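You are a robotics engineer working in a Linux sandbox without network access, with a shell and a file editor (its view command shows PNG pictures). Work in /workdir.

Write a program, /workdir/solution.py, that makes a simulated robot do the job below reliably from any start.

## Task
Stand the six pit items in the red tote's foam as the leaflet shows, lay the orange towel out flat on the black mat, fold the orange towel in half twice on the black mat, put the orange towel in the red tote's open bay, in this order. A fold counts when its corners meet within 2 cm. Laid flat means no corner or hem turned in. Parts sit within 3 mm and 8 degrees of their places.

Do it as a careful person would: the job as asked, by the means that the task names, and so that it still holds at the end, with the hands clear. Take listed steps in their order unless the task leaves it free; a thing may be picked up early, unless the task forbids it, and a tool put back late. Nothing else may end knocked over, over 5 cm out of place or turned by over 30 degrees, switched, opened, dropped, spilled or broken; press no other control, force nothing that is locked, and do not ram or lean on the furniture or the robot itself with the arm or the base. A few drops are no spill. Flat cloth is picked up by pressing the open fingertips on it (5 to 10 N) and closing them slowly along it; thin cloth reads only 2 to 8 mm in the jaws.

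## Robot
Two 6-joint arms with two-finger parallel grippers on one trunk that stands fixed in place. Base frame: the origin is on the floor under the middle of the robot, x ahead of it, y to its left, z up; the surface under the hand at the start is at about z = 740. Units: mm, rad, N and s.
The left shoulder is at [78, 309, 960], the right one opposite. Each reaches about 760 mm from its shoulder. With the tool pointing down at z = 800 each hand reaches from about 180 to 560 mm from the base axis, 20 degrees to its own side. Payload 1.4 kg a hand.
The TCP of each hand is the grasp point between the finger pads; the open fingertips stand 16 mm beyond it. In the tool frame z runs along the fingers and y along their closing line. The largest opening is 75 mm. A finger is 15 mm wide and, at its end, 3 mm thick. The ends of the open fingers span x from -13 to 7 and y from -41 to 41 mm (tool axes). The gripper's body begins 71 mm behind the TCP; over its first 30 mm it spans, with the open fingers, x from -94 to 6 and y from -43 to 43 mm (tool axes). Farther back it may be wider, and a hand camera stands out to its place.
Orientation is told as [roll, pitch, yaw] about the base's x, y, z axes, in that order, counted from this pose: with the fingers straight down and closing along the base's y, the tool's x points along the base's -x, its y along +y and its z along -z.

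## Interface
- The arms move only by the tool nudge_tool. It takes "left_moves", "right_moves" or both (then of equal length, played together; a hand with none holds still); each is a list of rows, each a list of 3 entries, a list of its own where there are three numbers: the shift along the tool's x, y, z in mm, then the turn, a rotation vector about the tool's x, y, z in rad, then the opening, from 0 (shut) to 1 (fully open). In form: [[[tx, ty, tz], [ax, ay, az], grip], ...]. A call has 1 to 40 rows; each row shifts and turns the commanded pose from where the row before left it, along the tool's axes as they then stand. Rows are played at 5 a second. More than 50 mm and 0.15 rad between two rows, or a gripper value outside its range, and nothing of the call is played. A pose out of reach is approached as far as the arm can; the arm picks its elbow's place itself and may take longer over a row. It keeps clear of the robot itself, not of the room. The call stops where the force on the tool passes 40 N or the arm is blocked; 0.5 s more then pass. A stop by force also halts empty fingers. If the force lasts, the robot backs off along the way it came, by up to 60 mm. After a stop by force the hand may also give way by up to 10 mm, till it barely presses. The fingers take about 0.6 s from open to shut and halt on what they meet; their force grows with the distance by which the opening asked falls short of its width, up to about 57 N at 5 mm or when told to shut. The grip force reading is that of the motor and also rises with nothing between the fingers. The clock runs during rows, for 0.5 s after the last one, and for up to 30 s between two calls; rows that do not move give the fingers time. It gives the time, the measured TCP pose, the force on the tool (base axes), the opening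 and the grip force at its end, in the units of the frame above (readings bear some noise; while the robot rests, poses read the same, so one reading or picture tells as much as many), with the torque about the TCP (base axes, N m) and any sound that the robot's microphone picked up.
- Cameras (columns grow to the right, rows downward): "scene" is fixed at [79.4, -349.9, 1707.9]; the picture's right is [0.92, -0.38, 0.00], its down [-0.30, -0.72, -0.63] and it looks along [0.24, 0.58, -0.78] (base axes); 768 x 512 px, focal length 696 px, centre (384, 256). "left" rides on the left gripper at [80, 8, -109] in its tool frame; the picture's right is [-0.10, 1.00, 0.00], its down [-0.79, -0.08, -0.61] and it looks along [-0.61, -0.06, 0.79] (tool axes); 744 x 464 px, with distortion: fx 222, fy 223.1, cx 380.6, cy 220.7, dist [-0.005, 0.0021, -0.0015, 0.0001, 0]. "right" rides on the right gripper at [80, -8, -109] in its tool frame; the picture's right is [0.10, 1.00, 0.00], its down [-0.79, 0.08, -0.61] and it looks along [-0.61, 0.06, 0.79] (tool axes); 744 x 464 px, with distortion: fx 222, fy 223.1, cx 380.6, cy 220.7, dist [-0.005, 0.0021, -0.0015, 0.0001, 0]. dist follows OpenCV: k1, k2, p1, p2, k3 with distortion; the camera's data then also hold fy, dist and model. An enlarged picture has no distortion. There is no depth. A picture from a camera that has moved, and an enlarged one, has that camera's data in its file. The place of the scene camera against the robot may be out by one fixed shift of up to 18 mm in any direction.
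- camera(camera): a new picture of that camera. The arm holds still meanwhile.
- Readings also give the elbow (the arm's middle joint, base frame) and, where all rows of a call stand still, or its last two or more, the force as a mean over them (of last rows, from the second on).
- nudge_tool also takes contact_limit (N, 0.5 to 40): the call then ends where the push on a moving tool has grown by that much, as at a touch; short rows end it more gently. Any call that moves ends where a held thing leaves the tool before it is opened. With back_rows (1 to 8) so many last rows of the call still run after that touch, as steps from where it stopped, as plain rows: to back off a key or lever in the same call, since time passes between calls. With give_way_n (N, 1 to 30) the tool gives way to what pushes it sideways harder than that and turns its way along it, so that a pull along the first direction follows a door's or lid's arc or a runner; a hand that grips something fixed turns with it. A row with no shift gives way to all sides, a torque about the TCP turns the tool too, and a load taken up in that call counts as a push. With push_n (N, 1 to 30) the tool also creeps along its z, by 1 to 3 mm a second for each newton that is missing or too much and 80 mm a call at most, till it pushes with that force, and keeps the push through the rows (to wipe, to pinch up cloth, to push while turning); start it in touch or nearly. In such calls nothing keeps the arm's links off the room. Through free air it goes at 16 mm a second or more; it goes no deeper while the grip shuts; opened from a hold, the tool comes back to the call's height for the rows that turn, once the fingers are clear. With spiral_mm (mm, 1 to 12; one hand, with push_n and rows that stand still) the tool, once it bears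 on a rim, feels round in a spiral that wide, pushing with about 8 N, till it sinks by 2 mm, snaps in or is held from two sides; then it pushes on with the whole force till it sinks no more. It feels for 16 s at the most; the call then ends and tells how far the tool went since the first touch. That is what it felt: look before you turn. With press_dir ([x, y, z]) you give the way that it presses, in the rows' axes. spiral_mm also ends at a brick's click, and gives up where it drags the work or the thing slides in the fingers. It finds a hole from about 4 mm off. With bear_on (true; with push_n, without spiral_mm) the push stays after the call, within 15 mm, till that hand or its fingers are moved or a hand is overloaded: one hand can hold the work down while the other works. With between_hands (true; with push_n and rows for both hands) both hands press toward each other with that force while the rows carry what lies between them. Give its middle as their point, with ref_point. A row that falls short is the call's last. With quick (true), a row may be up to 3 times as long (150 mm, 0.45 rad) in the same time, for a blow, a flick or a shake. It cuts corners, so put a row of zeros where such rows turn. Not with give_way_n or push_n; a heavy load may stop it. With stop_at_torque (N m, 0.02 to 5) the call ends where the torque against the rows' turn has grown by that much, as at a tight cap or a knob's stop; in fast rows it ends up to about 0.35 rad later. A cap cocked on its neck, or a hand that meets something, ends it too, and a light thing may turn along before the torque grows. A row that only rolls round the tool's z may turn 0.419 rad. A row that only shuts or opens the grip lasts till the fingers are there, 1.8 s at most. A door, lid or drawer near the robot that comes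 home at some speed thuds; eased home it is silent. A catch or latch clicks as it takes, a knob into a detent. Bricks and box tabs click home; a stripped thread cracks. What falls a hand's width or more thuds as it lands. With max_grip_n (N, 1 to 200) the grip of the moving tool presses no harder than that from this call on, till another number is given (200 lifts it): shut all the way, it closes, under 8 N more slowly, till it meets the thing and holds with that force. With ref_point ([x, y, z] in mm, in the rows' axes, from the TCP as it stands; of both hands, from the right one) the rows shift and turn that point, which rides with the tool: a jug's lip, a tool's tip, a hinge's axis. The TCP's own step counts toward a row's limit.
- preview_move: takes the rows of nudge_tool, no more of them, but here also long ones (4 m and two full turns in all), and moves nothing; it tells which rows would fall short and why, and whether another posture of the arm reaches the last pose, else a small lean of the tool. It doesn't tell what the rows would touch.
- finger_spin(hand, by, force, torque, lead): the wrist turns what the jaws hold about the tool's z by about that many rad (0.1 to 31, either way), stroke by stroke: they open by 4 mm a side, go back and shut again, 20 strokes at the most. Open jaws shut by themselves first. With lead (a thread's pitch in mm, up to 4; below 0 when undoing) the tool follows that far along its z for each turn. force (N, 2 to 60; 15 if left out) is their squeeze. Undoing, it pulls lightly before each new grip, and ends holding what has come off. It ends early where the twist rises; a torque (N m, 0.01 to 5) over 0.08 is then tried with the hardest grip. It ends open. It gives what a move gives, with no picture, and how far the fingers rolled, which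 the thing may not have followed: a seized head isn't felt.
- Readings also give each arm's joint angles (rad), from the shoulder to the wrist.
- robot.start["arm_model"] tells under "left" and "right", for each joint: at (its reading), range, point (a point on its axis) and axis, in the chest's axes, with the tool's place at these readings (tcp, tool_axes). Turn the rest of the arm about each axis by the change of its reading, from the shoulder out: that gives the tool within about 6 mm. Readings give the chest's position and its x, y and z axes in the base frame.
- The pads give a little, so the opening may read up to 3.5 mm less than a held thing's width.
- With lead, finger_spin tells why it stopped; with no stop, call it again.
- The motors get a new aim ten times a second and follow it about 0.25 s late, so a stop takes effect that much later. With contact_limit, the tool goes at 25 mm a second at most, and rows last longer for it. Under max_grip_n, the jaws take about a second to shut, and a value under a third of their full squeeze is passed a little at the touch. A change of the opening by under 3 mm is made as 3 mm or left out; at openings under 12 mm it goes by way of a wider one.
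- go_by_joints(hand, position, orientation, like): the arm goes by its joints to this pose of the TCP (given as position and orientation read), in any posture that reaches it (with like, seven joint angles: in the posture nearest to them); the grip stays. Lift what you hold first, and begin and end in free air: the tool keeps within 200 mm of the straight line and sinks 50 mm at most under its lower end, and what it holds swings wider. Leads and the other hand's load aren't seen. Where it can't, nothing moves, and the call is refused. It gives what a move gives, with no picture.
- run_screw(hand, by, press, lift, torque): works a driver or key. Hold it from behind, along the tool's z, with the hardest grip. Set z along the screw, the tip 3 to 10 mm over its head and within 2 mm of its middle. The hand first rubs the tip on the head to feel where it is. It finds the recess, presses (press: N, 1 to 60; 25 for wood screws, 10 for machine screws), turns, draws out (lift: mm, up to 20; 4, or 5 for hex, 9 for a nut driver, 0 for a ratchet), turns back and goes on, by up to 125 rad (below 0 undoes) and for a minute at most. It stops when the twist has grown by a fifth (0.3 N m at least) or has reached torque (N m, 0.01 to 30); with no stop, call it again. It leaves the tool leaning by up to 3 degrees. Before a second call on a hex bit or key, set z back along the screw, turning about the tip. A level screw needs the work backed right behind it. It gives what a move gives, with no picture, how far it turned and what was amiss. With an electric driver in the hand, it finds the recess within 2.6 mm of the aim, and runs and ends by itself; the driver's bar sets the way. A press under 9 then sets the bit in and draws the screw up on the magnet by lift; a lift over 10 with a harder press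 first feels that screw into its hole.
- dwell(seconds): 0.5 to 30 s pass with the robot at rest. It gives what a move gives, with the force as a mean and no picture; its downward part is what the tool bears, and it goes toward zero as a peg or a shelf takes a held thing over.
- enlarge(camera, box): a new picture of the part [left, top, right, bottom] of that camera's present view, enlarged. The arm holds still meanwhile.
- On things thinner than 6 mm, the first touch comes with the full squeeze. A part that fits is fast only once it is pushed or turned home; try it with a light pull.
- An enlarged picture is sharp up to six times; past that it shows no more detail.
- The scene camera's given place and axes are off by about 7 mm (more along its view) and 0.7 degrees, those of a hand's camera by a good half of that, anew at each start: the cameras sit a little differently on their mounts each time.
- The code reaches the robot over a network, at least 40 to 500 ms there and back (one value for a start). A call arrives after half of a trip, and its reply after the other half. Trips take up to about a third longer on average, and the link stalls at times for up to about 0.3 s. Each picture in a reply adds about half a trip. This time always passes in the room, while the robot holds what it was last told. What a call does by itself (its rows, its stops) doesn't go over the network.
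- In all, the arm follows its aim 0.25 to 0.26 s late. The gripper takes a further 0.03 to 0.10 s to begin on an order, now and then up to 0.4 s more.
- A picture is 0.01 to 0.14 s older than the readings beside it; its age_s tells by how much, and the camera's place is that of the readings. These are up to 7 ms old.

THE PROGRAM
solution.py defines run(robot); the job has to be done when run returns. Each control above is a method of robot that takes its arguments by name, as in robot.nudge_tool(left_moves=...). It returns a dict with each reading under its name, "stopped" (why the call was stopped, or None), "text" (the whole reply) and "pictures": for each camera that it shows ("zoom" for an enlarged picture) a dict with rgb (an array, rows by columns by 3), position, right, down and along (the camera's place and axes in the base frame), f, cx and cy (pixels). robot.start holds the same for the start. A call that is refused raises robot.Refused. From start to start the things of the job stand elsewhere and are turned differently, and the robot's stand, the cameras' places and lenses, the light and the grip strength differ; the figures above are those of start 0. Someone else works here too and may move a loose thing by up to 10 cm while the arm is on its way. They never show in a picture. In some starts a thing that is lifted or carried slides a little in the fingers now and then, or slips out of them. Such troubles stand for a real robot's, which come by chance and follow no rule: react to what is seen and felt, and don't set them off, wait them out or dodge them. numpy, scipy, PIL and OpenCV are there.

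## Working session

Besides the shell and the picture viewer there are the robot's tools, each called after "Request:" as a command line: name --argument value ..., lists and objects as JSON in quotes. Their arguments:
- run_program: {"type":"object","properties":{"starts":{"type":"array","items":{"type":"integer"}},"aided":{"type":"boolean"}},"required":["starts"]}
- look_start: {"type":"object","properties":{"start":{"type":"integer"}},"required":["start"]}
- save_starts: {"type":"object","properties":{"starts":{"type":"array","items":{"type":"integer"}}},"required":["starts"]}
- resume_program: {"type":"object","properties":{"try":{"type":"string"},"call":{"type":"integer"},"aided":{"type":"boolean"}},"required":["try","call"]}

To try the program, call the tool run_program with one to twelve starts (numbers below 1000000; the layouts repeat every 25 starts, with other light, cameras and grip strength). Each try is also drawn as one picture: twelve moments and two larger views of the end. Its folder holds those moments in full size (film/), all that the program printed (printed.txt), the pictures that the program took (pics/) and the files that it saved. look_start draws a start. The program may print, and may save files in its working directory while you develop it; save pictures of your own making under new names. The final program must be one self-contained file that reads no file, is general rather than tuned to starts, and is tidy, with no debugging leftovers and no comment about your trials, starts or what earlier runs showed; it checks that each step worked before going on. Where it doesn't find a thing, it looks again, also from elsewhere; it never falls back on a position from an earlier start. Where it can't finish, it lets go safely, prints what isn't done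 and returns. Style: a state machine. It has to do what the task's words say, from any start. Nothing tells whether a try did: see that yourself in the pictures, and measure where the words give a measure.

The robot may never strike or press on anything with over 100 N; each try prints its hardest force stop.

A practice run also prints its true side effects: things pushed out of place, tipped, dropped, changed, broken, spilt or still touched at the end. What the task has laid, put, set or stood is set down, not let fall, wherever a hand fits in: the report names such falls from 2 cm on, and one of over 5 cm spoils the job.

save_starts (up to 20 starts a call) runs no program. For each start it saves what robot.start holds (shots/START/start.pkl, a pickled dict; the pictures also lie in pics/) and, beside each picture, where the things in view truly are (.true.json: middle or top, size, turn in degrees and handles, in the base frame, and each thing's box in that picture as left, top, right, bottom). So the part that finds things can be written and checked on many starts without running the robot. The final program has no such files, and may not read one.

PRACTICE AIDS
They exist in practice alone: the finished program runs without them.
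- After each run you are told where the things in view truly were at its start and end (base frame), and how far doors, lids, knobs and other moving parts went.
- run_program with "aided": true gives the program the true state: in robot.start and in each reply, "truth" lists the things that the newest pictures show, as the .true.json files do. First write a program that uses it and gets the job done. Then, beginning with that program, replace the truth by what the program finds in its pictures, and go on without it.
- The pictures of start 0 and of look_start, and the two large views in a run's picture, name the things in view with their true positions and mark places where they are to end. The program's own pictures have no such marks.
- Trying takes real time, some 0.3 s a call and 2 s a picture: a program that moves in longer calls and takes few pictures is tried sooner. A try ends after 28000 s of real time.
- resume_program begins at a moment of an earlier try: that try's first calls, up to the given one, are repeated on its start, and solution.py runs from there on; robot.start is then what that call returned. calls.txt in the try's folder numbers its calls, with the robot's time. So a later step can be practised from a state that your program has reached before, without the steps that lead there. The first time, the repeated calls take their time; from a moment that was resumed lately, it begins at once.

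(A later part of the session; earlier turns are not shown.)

```bash
cd /workdir; cat src/45_cloth.py
```

```text
# ---------------------------------------------------------------- seeing and handling cloth

LONG_SIDE, SHORT_SIDE, LAYER = 400.0, 280.0, 6.0
NEAT_SIDES = (((272, 392), (296, 416)), ((132, 390), (152, 415)), ((122, 180), (152, 208)))
NEAT_CUT, NEAT_SHARE = (17, 32, 32), (0.945, 0.4, 0.18)
DIAGONAL = np.hypot(LONG_SIDE, SHORT_SIDE)
TABLE_GRID = np.stack(np.meshgrid(np.arange(-194.0, 240), np.arange(-560.0, 330)), -1)
PINCH_OPENING, PINCH_PRESS_N = 52.0, 9.0
CAREFUL, BRISK = 12, 110      # speeds, in mm a row
PLEAT = 11.0      # how much cloth a pinch at the hem draws in from the inner side
CUBE = np.array(list(itertools.product((0, -1, 1), repeat=3)))
WEDGE = np.array([place for place in itertools.product(np.arange(3, 25, 1.5), repeat=2) if length(place) < 25])
SMOOTH_OUT = ((0, 0, 8), (0, 0, 14), (4, 0, 22), (10, 0, 30), (17, 0, 39), (24, 1, 48), (27, 12, 48), (27, 30, 48))
FROM_TIPS = pose([0, 0, -FINGERTIP])
NO_POINTS = np.zeros((0, 3))


def bearing(angle):
    return np.stack([np.cos(angle), np.sin(angle)], -1)


def axes(toward):
    """The level directions along a heading and to the left of it."""
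    return bearing(toward + np.array([0, np.pi / 2]))


def tilted(places, toward, tilt):
    """Frames whose x runs toward a heading, tilted so that a tool that hangs in them points that way."""
    return pose(places, turn_about(2, toward) @ turn_about(1, -np.asarray(tilt)))


def choices(*values):
    return [grid.ravel() for grid in np.meshgrid(*values)]


def off_mat(places):
    return length(np.maximum(abs(places[..., :2]) - MAT_HALF, 0))


@dataclass(eq=False)
class Corner:
    """A corner of the towel's outline. Blunt is how far the cloth stays short of where its sides would meet; the doubt
    is 0 for one of the towel's own corners that lies flat, and 1 or more for the end of a fold."""
    place: np.ndarray
    inward: float
    angle: float = np.pi / 2
    blunt: float = 0.0
    doubt: float = 1.0

    def pinch_middles(self, closings):
        """For each closing direction, a place where one fingertip is well on the cloth and the other on its hem."""
        normals = bearing(self.inward + (np.pi - self.angle) / 2 * np.array([1, -1]))
        deeper = bearing(closings) @ normals.T
        deeper *= np.where(deeper.sum(-1, keepdims=True) < 0, -1, 1)
        depths = 11 + np.maximum(11 * deeper, -PINCH_OPENING / 2 * deeper)
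        return self.place + depths @ np.linalg.inv(normals).T + max(self.blunt - 4, 0) * bearing(self.inward)


def carve(pictures, points):
    """Which points are orange in all the pictures that show them, and how many pictures show each."""
    orange, views = np.ones(points.shape[:-1], bool), np.zeros(points.shape[:-1], int)
    for picture in pictures:
        pixels = picture.project(points)
        is_orange = picture.sample(picture.orange, pixels) > 0.5
        shown = picture.within(pixels) & (is_orange | (picture.sample(picture.covered, pixels) == 0))
        orange &= is_orange | ~shown
        views += shown
    return orange & (views > 0), views


class Spread:
    """What the towel covers of the table, if it is so many layers thick."""

    def __init__(self, pictures, layers=1, least_area=2000):
        self.pictures, self.layers = pictures, layers
        orange, views = carve(pictures, at_height(TABLE_GRID, np.array([1, LAYER * layers - 1])[:, None, None]))
        orange, views = orange.all(0), views.min(0)
        cloth = cv2.morphologyEx(np.uint8(orange), cv2.MORPH_CLOSE, np.ones((5, 5)))
        contours = cv2.findContours(cloth, cv2.RETR_EXTERNAL, cv2.CHAIN_APPROX_NONE)[0]
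        contour = max(contours, key=cv2.contourArea, default=np.zeros((1, 1, 2), np.int32))
        self.area = cv2.contourArea(contour)
        self.share = self.area / (LONG_SIDE * SHORT_SIDE)
        if self.area < least_area:
            raise StepFailed("the towel is not in sight")
        cells = gaussian_filter1d(np.float64(contour[:, 0]), 1.5, axis=0, mode="wrap")
        way = np.cumsum(length(cells - np.roll(cells, 1, 0)))
        cells = np.column_stack([np.interp(np.arange(way[0], way[-1]), way, axis) for axis in cells.T])
        unseen = np.pad(np.uint8(views == 0)[1:-1, 1:-1], 1, constant_values=1)
        self.open_ended = cv2.dilate(unseen, np.ones((7, 7)))[tuple(np.int32(cells.round()).T[::-1])] > 0
        self.rim = cells + TABLE_GRID[0, 0]
        self.corners = self.find_corners()

    def shows(self, place):
        return carve(self.pictures, at_height(place + 10 * ring(8), 0.0))[1].all()

    def find_corners(self):
        def along(mm):
            return np.roll(self.rim, -mm, 0)

        sides = np.stack([heading(along(26) - along(8)), heading(along(-26) - along(-8))], 1)
        angles = (sides[:, 0] - sides[:, 1]) % (2 * np.pi)
        sharpness = -((heading(along(16) - self.rim) - heading(along(-16) - self.rim)) % (2 * np.pi))
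        unsure = maximum_filter1d(np.uint8(self.open_ended), 41, mode="wrap")
        peaks = (sharpness == maximum_filter1d(sharpness, 33, mode="wrap")) & (angles < 2.3) & (unsure == 0)
        corners = []
        for i in np.nonzero(peaks)[0]:
            angle, inward = max(angles[i], 0.8), sides[i, 1] + angles[i] / 2
            normals = bearing(inward + (np.pi - angle) / 2 * np.array([-1, 1]))
            place = np.linalg.solve(normals, np.sum(normals * [along(10)[i], along(-10)[i]], 1))
            doubt = self.crookedness(i) / 0.6 + self.shading(place + WEDGE @ axes(inward - np.pi / 4)) / 0.02 - 1.5
            corners.append(Corner(place, inward, angle, length(self.rim - place).min(), max(doubt, 0)))
        return corners

    def crookedness(self, index):
        """How far the outline round one of its points strays from a right angle."""
        before, after = (np.take(self.rim, index + way * np.arange(25), 0, mode="wrap") for way in (-1, 1))
        both = np.vstack([before - before.mean(0), (after - after.mean(0)) @ axes(np.pi / 2)])
        return np.linalg.svd(both)[1][1] / np.sqrt(len(both))

    def best_view(self, points):
        return max(self.pictures, key=lambda picture: picture.shows(picture.project(points)).mean())

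    def shading(self, places):
        """How uneven the cloth's colour is at these places, beyond a steady slope of the light."""
        picture = self.best_view(at_height(places, 5.0))
        shades = np.log(np.mean([picture.sample(picture.rgb, picture.project(at_height(places + 1.5 * step[:2], 5.0)))
                                 for step in CUBE[::3]], 0) + 8)
        plane = at_height(places, 1.0)
        return np.std(shades - plane @ np.linalg.lstsq(plane, shades, rcond=None)[0])

    def hem_share(self, a, b):
        """For how much of the way between two corners one edge of the cloth runs along uncovered."""
        aside = np.arange(-28, 29)[:, None] * axes(heading(b.place - a.place))[1]
        strip = at_height(np.linspace(a.place, b.place, 100)[8:-8, None] + aside, 9.0)
        picture = self.best_view(strip)
        pixels = picture.project(strip)
        slopes = length(gaussian_filter1d(np.log(picture.sample(picture.rgb, pixels) + 8), 0.9, axis=1, order=1))
        edges = np.where(picture.within(pixels) & (picture.sample(picture.covered, pixels) == 0),
                         np.interp(slopes / (np.median(slopes) + 1e-6), (2, 5), (0, 1)), 0.9)
        merit = off_corner = -NEVER * (length(aside) > 14)
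        for row in edges:
            merit = maximum_filter1d(merit, 3) + row
        return (merit + off_corner).max() / len(edges)

    def box(self, toward):
        """Middle, heading and sides of the tightest rectangle, told along the side that is nearest to a heading."""
        middle, sides, angle = cv2.minAreaRect(np.float32(self.rim))
        quarters = round((toward - np.radians(angle)) / (np.pi / 2))
        return np.array(middle), np.radians(angle) + quarters * np.pi / 2, np.roll(sides, quarters)

    def box_corners(self, toward):
        """The corners of that rectangle: near right, near left, far right, far left."""
        middle, toward, sides = self.box(toward)
        ends = np.array(list(itertools.product((-1, 1), repeat=2)))
        return [Corner(place, toward + heading(-end), blunt=length(self.rim - place).min())
                for end, place in zip(ends, middle + sides / 2 * ends @ axes(toward))]

    def is_neat(self, folds, slack=0):
        """Whether this is the full rectangle of a towel that is flat, or truly folded so many times."""
        sides = np.sort(self.box(0.0)[2])
        least, most = NEAT_SIDES[folds]
        return ((least <= sides + slack).all() and (sides <= most).all() and self.share > NEAT_SHARE[folds] - slack / 300
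                and max(corner.blunt for corner in self.box_corners(0.0)) < NEAT_CUT[folds] + slack)

    def handles(self):
        """The corners to choose from. An outline that nearly fills its rectangle has one at each corner of that."""
        framed = [self.corner_like(corner, 25) for corner in self.box_corners(0.0)]
        if self.is_neat(0, slack=8):
            return [replace(corner, doubt=min(corner.doubt, 0.5)) for corner in framed]
        full = self.area > 0.88 * self.box(0.0)[2].prod()
        return self.corners + [corner for corner in framed if full and corner.blunt < 30 and corner not in self.corners]

    def confirmed_by(self, picture):
        """The outline as one more picture trims it, if that shows the towel still in its place."""
        trimmed = Spread(self.pictures + [picture], self.layers)
        if np.sum(length(self.rim[:, None] - trimmed.rim[::5]).min(1) > 8 + 4 * self.layers) > 80:
            raise StepFailed("the towel has been moved")
        return trimmed

    def corner_like(self, corner, within):
        """This outline's corner that best answers to an expected one; that one itself if none is made out."""
        near = [each for each in self.corners
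                if length(each.place - corner.place) < within and np.cos(each.inward - corner.inward) > 0.7]
        return min(near, key=lambda each: length(each.place - corner.place) + within / 3 * min(each.doubt, 1), default=corner)


class ClothHands:
    """The rig's hands at work on the towel. Poses are those of the fingertips. A hand that holds cloth is kept
    turned as it took hold, but for a bend that reach and room ask for."""

    def __init__(self, rig):
        self.rig = rig
        self.wanted, self.bend, self.flaps, self.planned = {}, {}, {}, {}

    def tips(self, hand):
        return (self.rig.tool(hand) @ inverse(FROM_TIPS))[:3, 3]

    def span(self):
        return length(self.tips("left") - self.tips("right"))

    def flap(self, hand):
        """Where the held corner comes to lie, from the fingertips."""
        return self.wanted[hand][:2, :3] @ self.flaps[hand]

    def strain(self, hand, points):
        """How near these places of the fingertips are to the end of the arm's reach, or to a shoulder."""
        distance, other = (length((points - self.rig.root(each))[..., :2]) for each in (hand, OTHER[hand]))
        easy = np.interp(points[..., 2], (0, 25, 100, 300, 500), (580, 655, 700, 730, 690))
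        return (np.maximum(distance - easy, 0) / 30) ** 3 + (np.maximum(235 - np.minimum(distance, other), 0) / 30) ** 2

    def posture(self, hand, points):
        """Rough joint angles for these places of the fingertips, with the hand leaning out as far as it has to."""
        way = points - self.rig.root(hand)
        tool, arm = WRIST_LINK + WRIST_TO_TCP[2] + FINGERTIP, UPPER_ARM + FOREARM[2]
        play = np.arccos(np.clip((length(way) ** 2 + tool ** 2 - arm ** 2) / (2 * tool * length(way)), -1, 1))
        lean = np.maximum(np.arccos(-unit(way)[..., 2]) - play, 0.3)
        return self.rig.solve(hand, pose(points, tool_turn(heading(way), lean)) @ FROM_TIPS)[0]

    def jostle(self, places):
        """How much the arms are in each other's way with the fingertips at these places; one without a place rests."""
        rig = self.rig
        left, right = (self.posture(hand, places[hand]) if hand in places else rig.solve(hand, rig.rest_pose(hand))[0]
                       for hand in HANDS)
        return (np.maximum(50 - rig.arms_apart("left", left, right), 0) / 25) ** 2

    def awkwardness(self, hand, poses, opening):
        """How near poses bring the arm to the ends of its joints, to obstacles and to the other arm."""
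        rig = self.rig
        q, margin = rig.solve(hand, poses @ FROM_TIPS)
        points, radii = rig.body(hand, q, opening + 5)
        room = np.minimum(rig.distance(points, ("towel", "table")) - 6, points[..., 2] + 100 * (radii < 1) - 4)
        crowding = rig.crowding(hand, q) if opening else 0.1 * np.maximum(25 - rig.arms_apart(hand, q, self.planned[OTHER[hand]]), 0)
        return (60 * np.maximum(0.08 - margin, 0) + 3 * np.maximum(0.25 - margin, 0)
                + 0.3 * np.maximum(radii - room, 0).max(-1) + crowding)

    def ease(self, hand, poses, bends=np.zeros(3), steps=(0.48, 0.32, 0.16, 0.08), opening=0):
        """Bends poses as little as reach and room ask; tells them, their bends and their costs."""
        for step in steps:
            trials = bends[..., None, :] + step * CUBE + np.zeros((len(poses), 1, 1))
            turns = from_rotvec(trials.reshape(-1, 3)).reshape(len(poses), -1, 3, 3)
            bent = pose(poses[:, None, :3, 3], turns @ poses[:, None, :3, :3])
            costs = 1.5 * length(trials) ** 2 + self.awkwardness(hand, bent, opening)
            best = np.arange(len(poses)), costs.argmin(1)
            bends = trials[best]
        return bent[best], bends, costs[best]

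    def view(self, place, distance):
        """An enlarged picture of the towel, from the free hand that is best placed to look at this place."""
        rig = self.rig
        hand = min(HANDS, key=lambda hand: abs(np.log(length(rig.root(hand)[:2] - place) / 400)) + NEVER * rig.holds(hand))
        if not rig.holds(OTHER[hand]):
            rig.rest(OTHER[hand])
        rig.go(hand, rig.viewpoint(hand, at_height(place, 0.0), distance, gaze=0.2), opening=0)
        if rig.width(hand) > 2 * NO_LAYER:
            rig.load[hand] = NO_POINTS
            raise StepFailed("the towel clings to the fingers")
        return rig.look(hand, at_height(Spread([rig.look(hand)]).rim, 0.0))

    def survey(self, place, layers=1):
        """The whole outline of the towel; looks again where a part of it is hidden."""
        pictures = []
        for distance in (440, 360, 300):
            pictures.append(self.view(place, distance / layers ** 0.35))
            spread = Spread(pictures, layers)
            unknown = spread.open_ended
            for hand in filter(self.rig.holds, HANDS):
                unknown = unknown & (length(spread.rim - self.tips(hand)[:2]) > 110)
            if unknown.sum() < 12:
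                break
            place = spread.rim[gaussian_filter1d(np.float32(unknown), 25, mode="wrap").argmax()]
        self.rig.blocks["towel"] = Heap(cv2.convexHull(np.float32(spread.rim))[:, 0], 40.0)
        return spread

    def pinch_pose(self, hand, corner, closing=None):
        """The best pose for pinching a corner, closing along the given heading if it can, and its cost. Fingers that
        point toward the towel's body have to turn less against the cloth when they reach out with it."""
        rig = self.rig
        azimuth, lean = choices(np.radians(np.arange(0, 360, 10)) + (closing or 0), np.radians(np.arange(-18, 50, 6)))
        poses = pose(at_height(corner.pinch_middles(azimuth + np.pi / 2), 0.0), tool_turn(azimuth, lean))
        costs = rig.pose_costs(hand, shifted(poses @ FROM_TIPS, 8 * UP), PINCH_OPENING, spare=("towel",))
        if closing is not None:
            costs += 2 * abs(np.cos(azimuth - closing)) + 1.2 * (1 - (lean + 0.15) * np.cos(azimuth - corner.inward))
        costs += rig.crowding(hand, rig.solve(hand, shifted(poses @ FROM_TIPS, 60 * UP))[0])
        return poses[costs.argmin()], costs.min()

    def choose_grip(self, hand, frames, opening):
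        """The pose within these frames, closing along their x, that is the easiest to take in the first of them
        and to keep in the others; and its cost."""
        side, lean, yaw = map(np.radians, choices([-90, 90], np.arange(-72, 73, 6), [-24, -12, 0, 12, 24]))
        poses = pose(frames[0, :3, 3], turn_about(2, yaw) @ frames[0, :3, :3] @ tool_turn(side, lean))
        costs = self.awkwardness(hand, poses, opening) + 8 * yaw ** 2 + 0.4 * lean ** 2
        few = costs.argsort()[:20]
        grips = inverse(frames[0]) @ poses[few]
        costs = costs[few] + sum(self.ease(hand, frame @ grips)[2] for frame in frames[1:])
        return grips[costs.argmin()], costs.min()

    def hover(self, hand, goal, opening=PINCH_OPENING):
        """Goes above a pose, more upright and nodding, so that the camera sees the mat past the fingers; but no
        farther than lets it see that place past the shoulder plate."""
        nods = turn_about(0, 0.65 * goal[2, 1]) @ turn_about(1, np.arange(0, 0.7, 0.1) - max(0.35 + np.arcsin(goal[2, 0]), 0))
        above = shifted(goal, at_height(-70 * abs(goal[2, 1]) * goal[:2, 2], 95.0)) @ pose(np.zeros(3), nods)
        tools = self.ease(hand, above, opening=opening)[0] @ FROM_TIPS
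        sights, plate = np.linspace((tools @ camera_mount(hand))[:, :3, 3], goal[:3, 3], 40), self.rig.obstacles()["trunk"]
        room = corner_distance(plate.across(sights), sights[..., 2] - plate.top).min(0)
        self.rig.go(hand, tools[np.minimum(room, 5).argmax()], opening=opening)

    def pinch(self, hand, corner, closing=None):
        """Looks closely at a corner and pinches it; follows it if it has moved, and tries again if it escapes."""
        for _ in range(4):
            goal, cost = self.pinch_pose(hand, corner, closing)
            if cost >= NEVER:
                break
            self.hover(hand, goal)
            spread = Spread([self.rig.look(hand)], least_area=200)
            if spread.shows(corner.place) and length(spread.rim - corner.place).min() > corner.blunt + 10:
                corner, last = spread.corner_like(corner, 120), corner
                if corner is last:
                    break
                continue
            corner = spread.corner_like(corner, 20)
            goal[:2, 3] = corner.pinch_middles(heading(goal[:3, 1]))
            if self.pinch_at(hand, goal):
                flap = (corner.place - goal[:2, 3]) @ goal[:2, :3]
                self.flaps[hand] = flap + [0, np.copysign(PLEAT, flap[1]), 0]
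                return
        raise StepFailed(f"the {hand} hand does not get the towel's corner")

    def pinch_edge(self, corners):
        """Gets a corner into each hand, the farther one first; that hand makes room for the other."""
        rig, along = self.rig, heading(corners["left"].place - corners["right"].place)
        second, first = sorted(HANDS, key=lambda hand: length(corners[hand].place - rig.root(hand)[:2]) + NEVER * rig.holds(hand))
        if not rig.holds(first):
            self.pinch(first, corners[first], along)
        apart = self.tips(first)[:2] - corners[second].place
        if length(apart) < 170:
            aside = unit(unit(apart) + 0.5 * unit(rig.root(first) - rig.root(second))[:2])
            self.sweep({first: [at_height(np.clip(corners[second].place + 190 * aside, -MAT_HALF, MAT_HALF), 70.0)]})
        self.pinch(second, corners[second], along)

    def poise(self, hand, goal, opening):
        """Brings the open fingers exactly over a pose."""
        self.rig.move(hand, shifted(goal @ FROM_TIPS, 40 * UP), opening=opening)
        self.rig.look(hand)
        self.rig.settle(hand, shifted(goal @ FROM_TIPS, 22 * UP), within=1.5, tries=3)

    def pinch_at(self, hand, goal):
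        """Presses the open fingertips on the cloth, closes them and lifts a little; tells whether they hold a pleat.
        Cloth that slides under a fingertip may end the call as a thing that has left the tool; then it goes on."""
        rig = self.rig
        self.poise(hand, goal, PINCH_OPENING)
        touching = shifted(rig.aim[hand], (LAYER / 2 - self.tips(hand)[2]) * UP)
        forces = PINCH_PRESS_N * np.interp(np.arange(21), (-1, 3, 16, 20), (0, 1, 1.15, 0))
        way = [touching, *pressing_aims(hand, touching, forces), *between(touching, shifted(touching, 35 * UP), 12)]
        openings, row = np.interp(np.arange(len(way)), (5, 16), (PINCH_OPENING, 0)), 0
        for _ in range(3):
            lead = between(rig.aim[hand], way[row], 7)[:-1]
            stopped = rig.play({hand: lead + way[row:]}, {hand: np.pad(openings[row:], (len(lead), 0), "edge")}, max_grip_n=200)
            if not stopped or "left the tool" not in stopped:
                break
            row = np.argmax(openings <= max(rig.width(hand), 0))
        if stopped or rig.width(hand) < NO_LAYER:
            rig.grip(hand, PINCH_OPENING)
            rig.let_go(hand)
            return False
        self.take_hold(hand, goal)
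        return True

    def take_hold(self, hand, goal):
        """Notes that the hand has shut on the towel at a pose, and checks it."""
        self.rig.load[hand] = NO_POINTS
        self.rig.hang_free(hand)
        self.wanted[hand] = shifted(goal, self.tips(hand)[2] * UP - goal[2, 3] * UP)
        self.bend[hand], self.flaps[hand] = np.zeros((2, 3))
        self.check_holds()

    def check_holds(self):
        for hand in HANDS:
            if self.rig.load[hand] is not None and not self.rig.holds(hand):
                raise StepFailed(f"the {hand} hand does not hold the towel")

    def steer(self, ways, speed=15):
        """Takes the holding fingertips through equally many poses for each hand; tells their last poses. Careful moves
        make up for the sag that the arms have at their start."""
        rig, aims, last = self.rig, {hand: [] for hand in ways}, {}
        sags = {hand: np.clip((rig.aim[hand] - rig.read(hand))[2, 3], -20, 30) * (speed <= CAREFUL) * UP for hand in ways}
        self.planned = {hand: rig.joints(hand) for hand in HANDS}
        for goals in zip(*ways.values()):
            count = max(len(between(self.wanted[hand], goal, 45, 0.25)) for hand, goal in zip(ways, goals))
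            for hand, goal in zip(ways, goals):
                for share in np.arange(1, count + 1) / count:
                    wanted = twisted(self.wanted[hand], share * twist_between(self.wanted[hand], goal))
                    (last[hand],), self.bend[hand], _ = self.ease(hand, wanted[None], self.bend[hand], (0.2, 0.08, 0.04))
                    q = solve_joints(hand, rig.calibration.reading_for(hand, shifted(last[hand], sags[hand]) @ FROM_TIPS))[0]
                    self.planned[hand] = np.clip(q, JOINT_LOW + 0.02, JOINT_HIGH - 0.02)
                    aims[hand].append(link_frames(hand, self.planned[hand])[6])
                self.wanted[hand] = goal
        rig.pass_through(aims, speed, slack=80)
        self.check_holds()
        return last

    def sweep(self, ways, speed=35):
        """Takes the holding fingertips through places. Two hands turn with the line between them, one with its arm."""
        places = {hand: np.vstack([self.wanted[hand][:3, 3], way]) for hand, way in ways.items()}
        yaws = {hand: heading(way - places.get(OTHER[hand], self.rig.root(hand))) for hand, way in places.items()}
        return self.steer({hand: pose(way, turn_about(2, yaws[hand][1:] - yaws[hand][0]) @ self.wanted[hand][:3, :3])
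                           for hand, way in ways.items()}, speed)

    def stretch(self):
        """Holds the towel up between both hands and draws it taut; tells the fingertips' distance."""
        along = unit(self.rig.root("left") - self.rig.root("right"))
        wanted = self.span() - 70
        while wanted < DIAGONAL and self.span() > wanted - 28:
            wanted += 40 if self.span() > wanted - 18 else 22
            self.sweep({hand: [[-40, 0, 410] + SIDE[hand] * wanted / 2 * along] for hand in HANDS})
        return self.span()

    def lay(self, ways, speed=48):
        """Lets the towel hang still at the first places. Its lowest part lands briskly, or it would roll under."""
        self.sweep({hand: [at_height((self.tips(hand) + way[0]) / 2, 0.9 * max(self.tips(hand)[2], way[0, 2])), way[0]]
                    for hand, way in ways.items()})
        self.rig.call("dwell", seconds=1.0)
        self.sweep({hand: way[1:2] for hand, way in ways.items()}, speed)
        self.sweep({hand: way[2:] for hand, way in ways.items()}, speed=22)

    def slip_off(self, towards, steps):
        """Lets go in steps, each a distance toward the hand's heading, a rise and an opening; then rises clear."""
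        rig = self.rig
        ahead, rise, openings = np.transpose(steps)
        shifts = {hand: at_height(ahead[:, None] * bearing(toward), rise) for hand, toward in towards.items()}
        rig.play({hand: shifted(rig.aim[hand], shifts[hand] @ rig.calibration.base[:3, :3]) for hand in towards},
                 dict.fromkeys(towards, openings))
        for hand in towards:
            rig.load[hand], self.wanted[hand] = None, shifted(self.wanted[hand], shifts[hand][-1])
        self.sweep({hand: [self.wanted[hand][:3, 3] + (100 - rise[-1]) * UP] for hand in towards})

    def release(self, *hands):
        """Opens the fingers slowly, so that the inner one stays and the outer one strokes the corner out."""
        self.slip_off({hand: heading(self.wanted[hand][:3, 1] * self.flaps[hand][1]) for hand in hands}, SMOOTH_OUT)
```

```bash
cd /workdir; cat src/50_towel.py src/55_folding.py src/90_main.py
```

```text
# ---------------------------------------------------------------- laying the towel flat

HEM = 30.0
DEPTHS = {SHORT_SIDE: LONG_SIDE, LONG_SIDE: SHORT_SIDE, DIAGONAL: 250.0}      # how far the towel extends from such a line
SEARCH_PLACES = ((0, 0), (0, -300), (0, 220), (-150, 0))
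FOR_PINCHING = np.array([(-155, -230), (165, 260)])      # lower and upper bounds of a part of the table
FOR_CLOTH = np.array([(-245, -255), (210, 300)])


def astray(places, bounds):
    return (length(places[..., :2] - np.clip(places[..., :2], *bounds)) / 12) ** 2


@dataclass
class Edge:
    """A line on the table, or many: its middle, and the heading across it that leads away from the robot."""
    middle: np.ndarray
    away: float

    @classmethod
    def grid(cls, xs, ys, degrees):
        x, y, away = choices(xs, ys, np.radians(degrees))
        return cls(np.column_stack([x, y]), away)

    def __getitem__(self, index):
        return Edge(self.middle[index], self.away[index])

    @property
    def along(self):
        """Heading from the right hand's end to the left one's."""
        return self.away + np.pi / 2

    def mark(self, hand, span, ahead=0.0, z=0.0):
        beside = SIDE[hand] * span / 2 * bearing(self.along)
        return at_height(self.middle + beside + np.asarray(ahead)[..., None] * bearing(self.away), z)

    def marks(self, span, *steps):
        """Each hand's marks for steps given as distance beyond the line, and height."""
        return {hand: np.array([self.mark(hand, span, *step) for step in steps]) for hand in HANDS}


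class Spreader:
    """States that lay the towel flat. However it is held, a corner hangs lowest, and that lies free once the towel is
    drawn over the mat. So round by round the hands get from the heap to one corner, to two, and to those of an edge.
    Taken by the free corners of an edge, the towel is laid out toward the robot."""

    def __init__(self, rig, cloth, then):
        self.rig, self.cloth, self.then = rig, cloth, then
        self.edge = self.width = self.spread = self.corners = self.held = None
        self.kept, self.let_go = {}, []
        self.rounds = self.repeats = self.misses = 0
        self.chance = np.random.default_rng(0)
        self.turned_back = self.done = False

    def burden(self, ways):
        """How hard it is for the hands to go these ways, and how near the hem hangs to other things at their start."""
        ends = [way[0] for way in ways.values()]
        room = self.rig.distance(at_height(np.linspace(ends[0], ends[-1], 9), 45.0), ("table", "towel", "rim", "foam")).min(0)
        return sum(self.cloth.strain(hand, way).max(0) for hand, way in ways.items()) + (np.maximum(28 - room, 0) / 15) ** 2

    def begin(self):
        """Chooses which edge of the flat towel faces the robot, and where."""
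        plans = []
        for away, width, depth in ((0, LONG_SIDE, SHORT_SIDE), (90, SHORT_SIDE, LONG_SIDE)):
            lines = Edge.grid(np.arange(-40.0, 11, 5), np.arange(-40.0, 41, 5), [away])
            edges = Edge(lines.middle - (depth / 2 + 15) * bearing(lines.away), lines.away)
            costs = (self.burden(edges.marks(width - 2 * HEM, (depth + 35, depth), (HEM, 15))) + depth / 200
                     + sum((off_mat(ends).max(0) / 8) ** 2 for ends in edges.marks(width, (0, 0), (depth, 0)).values())
                     + length(lines.middle) / 30)
            plans.append((costs.min(), edges[costs.argmin()], width))
        _, self.edge, self.width = min(plans, key=lambda plan: plan[0])
        return self.inspect

    def inspect(self):
        self.misses += 1
        self.spread = self.cloth.survey(np.array(SEARCH_PLACES[(self.misses - 1) % len(SEARCH_PLACES)]))
        self.misses = 0
        slack = min(2 * self.repeats, 6)
        self.done = not self.kept and self.spread.is_neat(0, slack) and off_mat(self.spread.rim).max() < 15 + slack
        if self.done or self.rounds >= 40:
            return self.then if self.done else None
        self.rounds += 1
        return self.choose

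    def choose(self):
        """Two corners if they are worth it, or else one to hang the towel from."""
        rig, spread = self.rig, self.spread
        grasps = self.grasps([self.recognised(corner) for corner in spread.handles()
                              if all(length(corner.place - kept.place) > 70 for kept in self.kept.values())])
        grasps += [(0.0, hand, corner, rig.joints(hand)) for hand, corner in self.kept.items()]
        grasps = grasps or self.grasps([Corner(place, heading(spread.rim.mean(0) - place), 2.3, 15.0, 9.0)
                                        for place in spread.rim[::60]])
        if not grasps:
            raise StepFailed("no hand reaches the towel")
        _, hand, corner, _ = min(grasps, key=lambda grasp: grasp[0] + self.risk(grasp[2]) + 2 * self.was_held(grasp[2]))
        plans = [(3 + 5 * spread.share + self.risk(corner), self.trail, {hand: corner})]
        leftward = unit(rig.root("left") - rig.root("right"))[:2]
        for (cost, hand, left, q), (more, other, right, other_q) in itertools.product(grasps, repeat=2):
            line = left.place - right.place
            if (hand, other) == HANDS and length(line) > 70 and unit(line) @ leftward > -0.35:
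                plans.append((cost + more + self.pair_cost(left, right) + 0.03 * max(50 - rig.arms_apart(hand, q, other_q), 0),
                              self.take_pair, {hand: left, other: right}))
        _, state, self.corners = min(plans, key=lambda plan: plan[0])
        return state

    def grasps(self, corners):
        """The cost, hand, corner and posture of each pinch that can be made."""
        pinches = [(*self.cloth.pinch_pose(hand, corner), hand, corner) for hand in HANDS for corner in corners]
        return [(cost / 2, hand, corner, self.rig.solve(hand, goal @ FROM_TIPS)[0])
                for goal, cost, hand, corner in pinches if cost < NEVER]

    def risk(self, corner):
        return 3 * min(corner.doubt, 1) + 0.1 * corner.doubt + self.chance.uniform(0, 0.3 + self.rounds / 20)

    def was_held(self, corner):
        return any(length(corner.place - each.place) < 45 for each in self.let_go)

    def recognised(self, corner):
        """A corner that has just been let go is hardly more in doubt than when it was taken."""
        doubts = [each.doubt for each in self.let_go if length(corner.place - each.place) < 35]
        return replace(corner, doubt=min([corner.doubt, *doubts]))

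    def extents(self, left, right):
        """How far the towel lies beyond the line through two corners, and how far on the robot's side of it."""
        beyond = (self.spread.rim - left.place) @ axes(heading(right.place - left.place))[1]
        return beyond.max(), -beyond.min()

    def pair_cost(self, left, right):
        """How unlike the wanted edge two corners are. It is a free hem, and shares one corner with any other line."""
        beyond, before = self.extents(left, right)
        again = self.was_held(left) + self.was_held(right)
        if self.held == self.width:
            history = (0, 1.5, 1.5 * self.turned_back + 0.7 * self.repeats)[again] + 2 * (before > beyond)
        else:
            history = (3 * bool(self.held), 0, 4)[again]
        covered = np.interp(self.spread.hem_share(left, right), (0.77, 0.97), (2.8, 0))
        misfit = abs(length(left.place - right.place) - self.width + 15)
        return self.risk(left) + self.risk(right) + history + max(covered, min(misfit / 60, 2)) + misfit / 600

    def free_hands(self):
        """Lets go of a kept corner that is not among the chosen ones."""
        for hand, corner in self.kept.items():
            if self.corners.get(hand) is not corner:
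                self.cloth.release(hand)
        self.kept = {}

    def trail(self):
        """Hangs the towel from a corner and draws it out to its length, with an end in the reach of each hand."""
        rig, cloth = self.rig, self.cloth
        (hand, corner), = self.corners.items()
        self.free_hands()
        rig.rest(OTHER[hand])
        if not rig.holds(hand):
            cloth.pinch(hand, corner)
        steps = (-60, 470), (220, 200), (370, 25)
        lines = Edge.grid(np.arange(-120.0, 121, 20), np.arange(-200.0, 201, 20), np.arange(0, 360, 12))
        ways, ends = ({hand: lines.marks(0, *marks)[hand]} for marks in (steps, [(-10, 0), (380, 0)]))
        costs = (self.burden(ways) + astray(1.2 * ends[hand], FOR_PINCHING).max(0) + cloth.jostle(ways).max(0)
                 + np.min([cloth.strain(each, ends[hand][0]) + cloth.strain(OTHER[each], ends[hand][1]) for each in HANDS], 0))
        self.held, self.repeats = None, 0
        return self.lay_down({hand: ways[hand][:, costs.argmin()]})

    def take_pair(self):
        """Pinched cloth stays face up, so the held hem lands flat only with the towel on the side where it lay."""
        left, right = self.corners.values()
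        self.free_hands()
        kept = any(map(self.rig.holds, HANDS))
        face_up = not kept or self.held == DIAGONAL
        self.cloth.pinch_edge(self.corners)
        span = self.cloth.stretch()
        held = min(DEPTHS, key=lambda line: abs(line - 2.5 * HEM - span))
        self.held, self.repeats = held, (self.repeats + 1) * (held == self.held)
        beyond, before = self.extents(left, right)
        free = before < 35 or before < beyond and self.spread.hem_share(left, right) > 0.9
        clean = (held == self.width and face_up and free and max(left.doubt, right.doubt) < 1.5
                 and length(left.place - right.place) > self.width - 70)
        self.turned_back = not clean and (kept or beyond > before)
        return self.lay_out if clean else self.draw_out

    def draw_out(self):
        """Lays the towel down away from the robot, so that the corners that hang lowest come to lie in reach."""
        cloth, span = self.cloth, self.cloth.span() - 10
        sure = [hand for hand in HANDS if self.corners[hand].doubt < 1]
        drawn = DEPTHS[self.held] - 25 - 45 * self.turned_back + 25 * (len(sure) < 2)
        steps = (-60, drawn + 65), (0.4 * drawn, 0.55 * drawn), (drawn, 25)
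        lines = Edge.grid(np.arange(-180.0, 61, 15), np.arange(-225.0, 151, 15), np.arange(-45, 121, 15))
        ways, hem = lines.marks(span, *steps), lines.marks(130 if self.held == DIAGONAL else span + 70, (0, 0))
        turn = wrap(lines.along - heading(self.rig.root("left") - self.rig.root("right")))
        costs = (self.burden(ways) + cloth.jostle(ways).max(0) + length(lines.middle - 0.85 * self.edge.middle) / 200 + (turn / 1.2) ** 4
                 + sum(astray(ways[hand][-1], FOR_PINCHING) + astray(hem[hand][0], FOR_CLOTH) for hand in HANDS))
        if self.held == self.width or not sure:
            sequels = {(): {hand: hem[hand][0] for hand in HANDS}}
        else:
            sequels = {(hand,): {hand: ways[hand][-1], OTHER[hand]: hem[hand][0]} for hand in sure}
        totals = {keepers: costs + cloth.jostle(places) + sum(1.5 * self.corners[hand].doubt for hand in keepers)
                  + sum(cloth.strain(hand, place) + astray(place, FOR_PINCHING) for hand, place in places.items())
                  for keepers, places in sequels.items()}
        keepers = min(totals, key=lambda keepers: totals[keepers].min())
        return self.lay_down({hand: way[:, totals[keepers].argmin()] for hand, way in ways.items()}, keepers)

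    def lay_out(self):
        """The far hem has to land beyond its place: cloth that is pushed rolls under."""
        depth = DEPTHS[self.width]
        steps = (depth + 35, depth - 15), (depth - 100, depth - 145), (HEM - 10, 22)
        return self.lay_down(self.edge.marks(self.cloth.span() - 8, *steps))

    def lay_down(self, ways, keepers=()):
        """Lays the towel along the ways and lets go, but for a corner that is needed again."""
        cloth = self.cloth
        cloth.lay(ways, BRISK)
        laid = {hand: replace(corner, place=cloth.tips(hand)[:2] + cloth.flap(hand), doubt=corner.doubt + 0.25)
                for hand, corner in self.corners.items()}
        self.let_go, self.kept = list(laid.values()), {hand: laid[hand] for hand in keepers}
        cloth.release(*set(ways) - set(keepers))
        return self.inspect

    def recover(self):
        """Lowers what the hands hold onto the middle of the mat, or else where they are."""
        rig, cloth = self.rig, self.cloth
        self.held, self.kept, self.let_go = None, {}, []
        rig.blocks.pop("towel", None)
        holders = [hand for hand in HANDS if rig.holds(hand)]
        try:
            for hand in set(HANDS) - set(holders):
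                rig.let_go(hand)
                rig.rest(hand)
            for hand in holders:
                cloth.take_hold(hand, rig.tool(hand) @ inverse(FROM_TIPS))
            top = max((cloth.tips(hand)[2] for hand in holders), default=0)
            if top > 70:
                beside = unit(rig.root("left") - rig.root("right")) * min(cloth.span() / 2, 110)
                cloth.sweep({hand: at_height(SIDE[hand] * beside, np.array([top, 45])) for hand in holders})
        finally:
            for hand in holders:
                rig.let_go(hand)
        return self.inspect
# ---------------------------------------------------------------- folding the towel and stowing it

LAY_UNDER = ((-50, 280), (80, 135), (150, 80), (135, 90))
BRING_DOWN = ((13, 45), (3, 26))
PRE_SHEAR = 7.0      # the second fold pushes the upper layer out at the right end
FOLDED_HEM = 200.5      # from the second fold to the farthest corner, while the four corners meet
TWO_LAYERS = 5.6
HEM_PINCH, HEM_LANDING = np.array([(19.0, -45.0), (-37.0, -47.0)])      # from a corner, along and across the towel
ARC = ((15, 50, 0), (60, 110, 0), (130, 145, -0.2), (200, 125, -0.4))
LAND = ((55, 70), (25, 48), (0, 35))
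DRAGGED = 14.0      # how far the lower half follows the end that is lifted
PINCH_TILT, LANDING_TILT = 0.175, -0.44
ROLL_OUT = ((1, 0, 12), (3, 0, 24), (6, 0, 36), (12, 0, 45), (22, 2, 45), (32, 10, 45), (35, 30, 45), (30, 65, 45))
BACK_OUT = ((3, 3, 18), (6, 6, 26), (9, 9, 34), (12, 12, 42), (0, 14, 42), (-12, 22, 42), (-20, 50, 42), (-20, 80, 42))
RIDGE_OPENING, RIDGE_TILT, SCOOP_TILT = 55.0, 0.78, 1.05


class Folder:
    """States that fold the flat towel twice and put it in the bay. For the first fold it is lifted by its near hem,
    the far hem is laid down under it, and the held corners are brought back onto that. For the second, one end is
    pinched against a finger that stands on the mat, and carried over."""

    def __init__(self, rig):
        self.rig, self.cloth = rig, ClothHands(rig)
        self.spreader = Spreader(rig, self.cloth, self.take_hem)
        self.begin = self.spreader.begin
        self.spread = self.place = self.toward = self.inset = self.hand = self.grip = self.mates = self.mate = None
        self.folds = 0
        self.done = False

    def undone(self):
        steps = ["lay the towel flat", "fold the towel", "fold the towel again", "put the towel in the bay"]
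        return steps[self.spreader.done + self.folds + self.done:]

    @property
    def layers(self):
        return 2 ** self.folds

    def take_hem(self):
        spread, self.folds = self.spreader.spread, 0
        right, left = (spread.corner_like(corner, 20) for corner in spread.box_corners(0.0)[:2])
        self.cloth.pinch_edge({"left": left, "right": right})
        return self.lay_under

    def lay_under(self):
        """Lays the lower half down away from the robot, as well in line with the bay as the hands reach."""
        span = LONG_SIDE - sum(abs(self.cloth.flap(hand)[1]) for hand in HANDS) - 4
        lines = Edge.grid(np.arange(-165.0, -34, 5), np.arange(-25.0, 26, 5), [0])
        ends = np.array([lines.mark(hand, LONG_SIDE + 20) for hand in HANDS])
        cramped = np.maximum(170 - self.rig.obstacles()["trunk"].across(ends).min(0), 0)
        costs = (self.spreader.burden(lines.marks(span, *LAY_UNDER, (0, 0))) + abs(lines.middle - [-80, 0]).sum(1) / 150
                 + np.sum((off_mat(ends) / 12) ** 2, 0) + (cramped / 50) ** 2)
        self.cloth.lay(lines[costs.argmin()].marks(span, *LAY_UNDER), BRISK)
        self.inset = (LONG_SIDE - 4 - self.cloth.span()) / 2
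        return self.find_mates

    def over_mate(self, hand, mate, short, z):
        """Where the fingertips are when their corner is so far short of a lower one, with the hem just not taut."""
        return at_height(mate.place + [short - self.cloth.flap(hand)[0], PRE_SHEAR - SIDE[hand] * self.inset], z)

    def find_mates(self):
        """Brings the held corners back step by step, till each hand's camera has had the lower corner in view."""
        rig, cloth = self.rig, self.cloth
        self.mates, ways = {}, {}
        for _ in range(7):
            for hand in HANDS:
                place = cloth.wanted[hand][:2, 3] + cloth.flap(hand)
                place[0] = max([place[0] - 75] + [mate.place[0] - 25 for mate in self.mates.values()])
                guess = self.mates.get(hand) or Corner(place, -SIDE[hand] * np.pi / 4)
                mate = Spread([rig.look(hand)]).corner_like(guess, 30 if hand in self.mates else 70)
                ways[hand] = [np.maximum(self.over_mate(hand, mate, 40, 62.0), [*FOR_PINCHING[0], 0])]
                if mate is not guess:
                    self.mates[hand] = mate
            cloth.sweep(ways, CAREFUL)
            if len(self.mates) == 2:
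                return self.bring_down
        raise StepFailed("the lower corners are not in sight")

    def bring_down(self):
        """Brings the held corners down on the lower ones, which are looked at anew on the way."""
        rig, cloth = self.rig, self.cloth
        for short, z in BRING_DOWN:
            self.mates = {hand: Spread([rig.look(hand)]).corner_like(mate, 30) for hand, mate in self.mates.items()}
            last = cloth.sweep({hand: [self.over_mate(hand, mate, short, z)] for hand, mate in self.mates.items()}, CAREFUL)
        for hand in HANDS:
            rig.settle(hand, last[hand] @ FROM_TIPS, within=3, tries=1)
        cloth.release(*HANDS)
        self.place, self.folds = sum(mate.place for mate in self.mates.values()) / 2 + [SHORT_SIDE / 4, 0], 1
        return self.check_folds

    def hem_corners(self):
        return [self.spread.corner_like(corner, 25) for corner in self.spread.box_corners(self.toward)[1::2]]

    def check_folds(self):
        """A fold whose corners do not meet has a larger outline than it should."""
        self.spread = self.cloth.survey(self.place, self.layers)
        self.place, self.toward, _ = self.spread.box(np.pi / 2)
        right, left = self.hem_corners()
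        if not self.spread.is_neat(self.folds) or self.folds == 2 and length(left.place - right.place) > FOLDED_HEM:
            self.folds = 0
            raise StepFailed("the corners of the fold do not meet")
        return self.take_ridge if self.folds == 2 else self.take_end

    def choose_hand(self, frames, opening):
        """Takes the hand for which the way through the frames is easier over the first, and looks at the towel again."""
        grips = {hand: self.cloth.choose_grip(hand, np.array(frames), opening) for hand in HANDS}
        self.hand = min(HANDS, key=lambda hand: grips[hand][1])
        self.grip = grips[self.hand][0]
        self.rig.rest(OTHER[self.hand])
        self.cloth.hover(self.hand, frames[0] @ self.grip, opening)
        self.spread = self.spread.confirmed_by(self.rig.look(self.hand))
        return self.hand

    def end_frame(self, through, ahead, z, tilt):
        """A frame by the towel's end that is nearer to the tote, on the line along the towel through a place."""
        along, beside = axes(self.toward) @ (self.spread.rim - through).T
        end = np.percentile(along[abs(beside) < 18], 15)
        return tilted(at_height(through + (end + ahead) * bearing(self.toward), z), self.toward, tilt)

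    def take_end(self):
        cloth = self.cloth
        corner, mate = self.hem_corners()
        self.mate = replace(mate, place=mate.place - DRAGGED * bearing(self.toward))
        through, landing = [corner.place, self.mate.place] + [HEM_PINCH, HEM_LANDING] @ axes(self.toward)
        hand = self.choose_hand([self.end_frame(through, HEM_PINCH[0], 0, PINCH_TILT),
                                 tilted(at_height(landing, 35), self.toward, LANDING_TILT)], PINCH_OPENING)
        if not cloth.pinch_at(hand, self.end_frame(through, HEM_PINCH[0], 0, PINCH_TILT) @ self.grip):
            raise StepFailed("the fingers did not get the towel's end")
        if self.rig.width(hand) < TWO_LAYERS:
            cloth.sweep({hand: [at_height(cloth.wanted[hand][:2, 3], 18)]}, CAREFUL)
            cloth.slip_off({hand: self.toward + np.pi}, SMOOTH_OUT)
            raise StepFailed("the fingers got only the upper layer")
        return self.carry_over

    def carry_over(self):
        """Brings the held end down on the other one, which is looked at anew on the way, and lets it roll out."""
        rig, cloth, hand = self.rig, self.cloth, self.hand
        ahead, z, tilt = np.transpose(ARC)
        places = at_height(cloth.tips(hand)[:2] + ahead[:, None] * bearing(self.toward), z)
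        cloth.steer({hand: tilted(places, self.toward, tilt) @ self.grip})
        for short, z in LAND:
            self.mate = Spread([rig.look(hand)], self.layers).corner_like(self.mate, 25)
            place = at_height(self.mate.place + (HEM_LANDING - [short, 0]) @ axes(self.toward), z)
            last = cloth.steer({hand: [tilted(place, self.toward, LANDING_TILT) @ self.grip]}, CAREFUL)
        rig.settle(hand, last[hand] @ FROM_TIPS, within=2, tries=2)
        cloth.slip_off({hand: self.toward}, ROLL_OUT)
        self.place, self.folds = self.mate.place - [95, 65] @ axes(self.toward), 2
        return self.check_folds

    def way_to_bay(self):
        """Frames that draw the package by its ridge over the rim and to the far end of the bay."""
        bay = self.rig.calibration.tote @ flat_pose(*BAY_MIDDLE, np.pi / 2)
        return bay @ tilted([(240, 0, 40), (180, 0, 62), (60, 0, 62), (-30, 0, 50), (-72, 0, 30), (-72, 0, 16)], 0.0, RIDGE_TILT)

    def ridge_frame(self):
        """Where the open fingertips are when the lower one lies under the bulge of the second fold."""
        return self.end_frame(self.place, *RIDGE_OPENING / 2 * bearing(SCOOP_TILT), SCOOP_TILT)

    def take_ridge(self):
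        """Slides one finger along the mat up to the ridge and closes the other down on it."""
        rig, cloth = self.rig, self.cloth
        hand = self.choose_hand([self.ridge_frame(), *self.way_to_bay()[1::2]], RIDGE_OPENING)
        goal, back = self.ridge_frame() @ self.grip, at_height(-22 * bearing(self.toward), 0.0)
        cloth.poise(hand, shifted(goal, back), RIDGE_OPENING)
        rig.lower(hand, shifted(goal @ FROM_TIPS, back - 3 * UP))
        rig.shift(hand, -1.5 * back, speed=5, contact_limit=20)
        openings = np.linspace(RIDGE_OPENING, 0, 10)[[*range(1, 10), -1, -1]]
        to_lower_finger = -np.sign(goal[2, 1]) * goal[:3, 1] @ rig.calibration.base[:3, :3]
        rig.play({hand: shifted(rig.aim[hand], (RIDGE_OPENING - openings)[:, None] / 2 * to_lower_finger)}, {hand: openings})
        rig.shift(hand, back + 40 * UP, speed=12)
        cloth.take_hold(hand, goal)
        return self.draw_into_bay

    def draw_into_bay(self):
        self.cloth.steer({self.hand: self.way_to_bay()[:2] @ self.grip})
        self.rig.look(self.hand)
        frames = self.way_to_bay()
        self.cloth.steer({self.hand: frames[2:] @ self.grip})
        toward = heading(frames[-1, :3, 0])
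        self.cloth.slip_off({self.hand: toward}, BACK_OUT)
        self.place = frames[-1, :2, 3] + 75 * bearing(toward)
        return self.check_bay

    def check_bay(self):
        rig = self.rig
        rig.blocks.pop("towel", None)
        self.spread = self.cloth.survey(self.place, self.layers)
        rim = carry(inverse(rig.calibration.tote), at_height(self.spread.rim, 0.0))[:, :2]
        if (abs(rim - BAY_MIDDLE) > BAY_HALF + 5).any():
            raise StepFailed("the towel is not all in the bay")
        self.done = True
        return None

    def recover(self):
        state = self.spreader.recover()
        return self.check_folds if self.folds else state
# ---------------------------------------------------------------- the state machine

class Settler:
    """States that find the mat and the tote and calibrate the hands' cameras."""

    def __init__(self, rig):
        self.rig = rig
        self.done = False

    def undone(self):
        return [] if self.done else ["find the mat and the tote"]

    def begin(self):
        rig = self.rig
        if not rig.calibrate([rig.snapshot(camera) for camera in ("scene",) + HANDS]):
            raise StepFailed("no picture shows the mat and the tote")
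        return self.look_at_fingers

    def look_at_fingers(self):
        rig = self.rig
        for hand in HANDS:
            tips = np.vstack([finger_points(rig.width(hand), side)[:24] for side in (1, -1)])
            rig.calibration.see_fingers(rig.look(hand, carry(rig.tool(hand), tips)), rig.width(hand))
        self.done = True
        return None

    def recover(self):
        """Raises the hands a little, for another view."""
        rig = self.rig
        rig.play({hand: between(rig.aim[hand], shifted(rig.aim[hand], 40 * UP), 20) for hand in HANDS})
        return self.begin


def run_states(machine, patience):
    """Steps through a machine's states; after a failed step it goes on with the machine's recovery."""
    state = machine.begin
    while state is not None and patience > 0:
        try:
            state = state()
        except StepFailed as failure:
            print(f"Setback: {failure}.")
            state, patience = machine.recover, patience - 1


def free_hands(rig):
    for hand in HANDS if rig.calibration is not None else ():
        try:
            rig.let_go(hand)
        except StepFailed as failure:
            print(f"Setback: {failure}.")


def run(robot):
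    rig = Rig(robot)
    machines = [(Settler(rig), 4), (Packer(rig), 30), (Folder(rig), 20)]
    for machine, patience in machines:
        run_states(machine, patience)
        if machine.undone():
            free_hands(rig)
            break
    undone = [step for machine, _ in machines for step in machine.undone()]
    print("Not done: " + "; ".join(undone) + "." if undone else "The pit kit is packed.")
```

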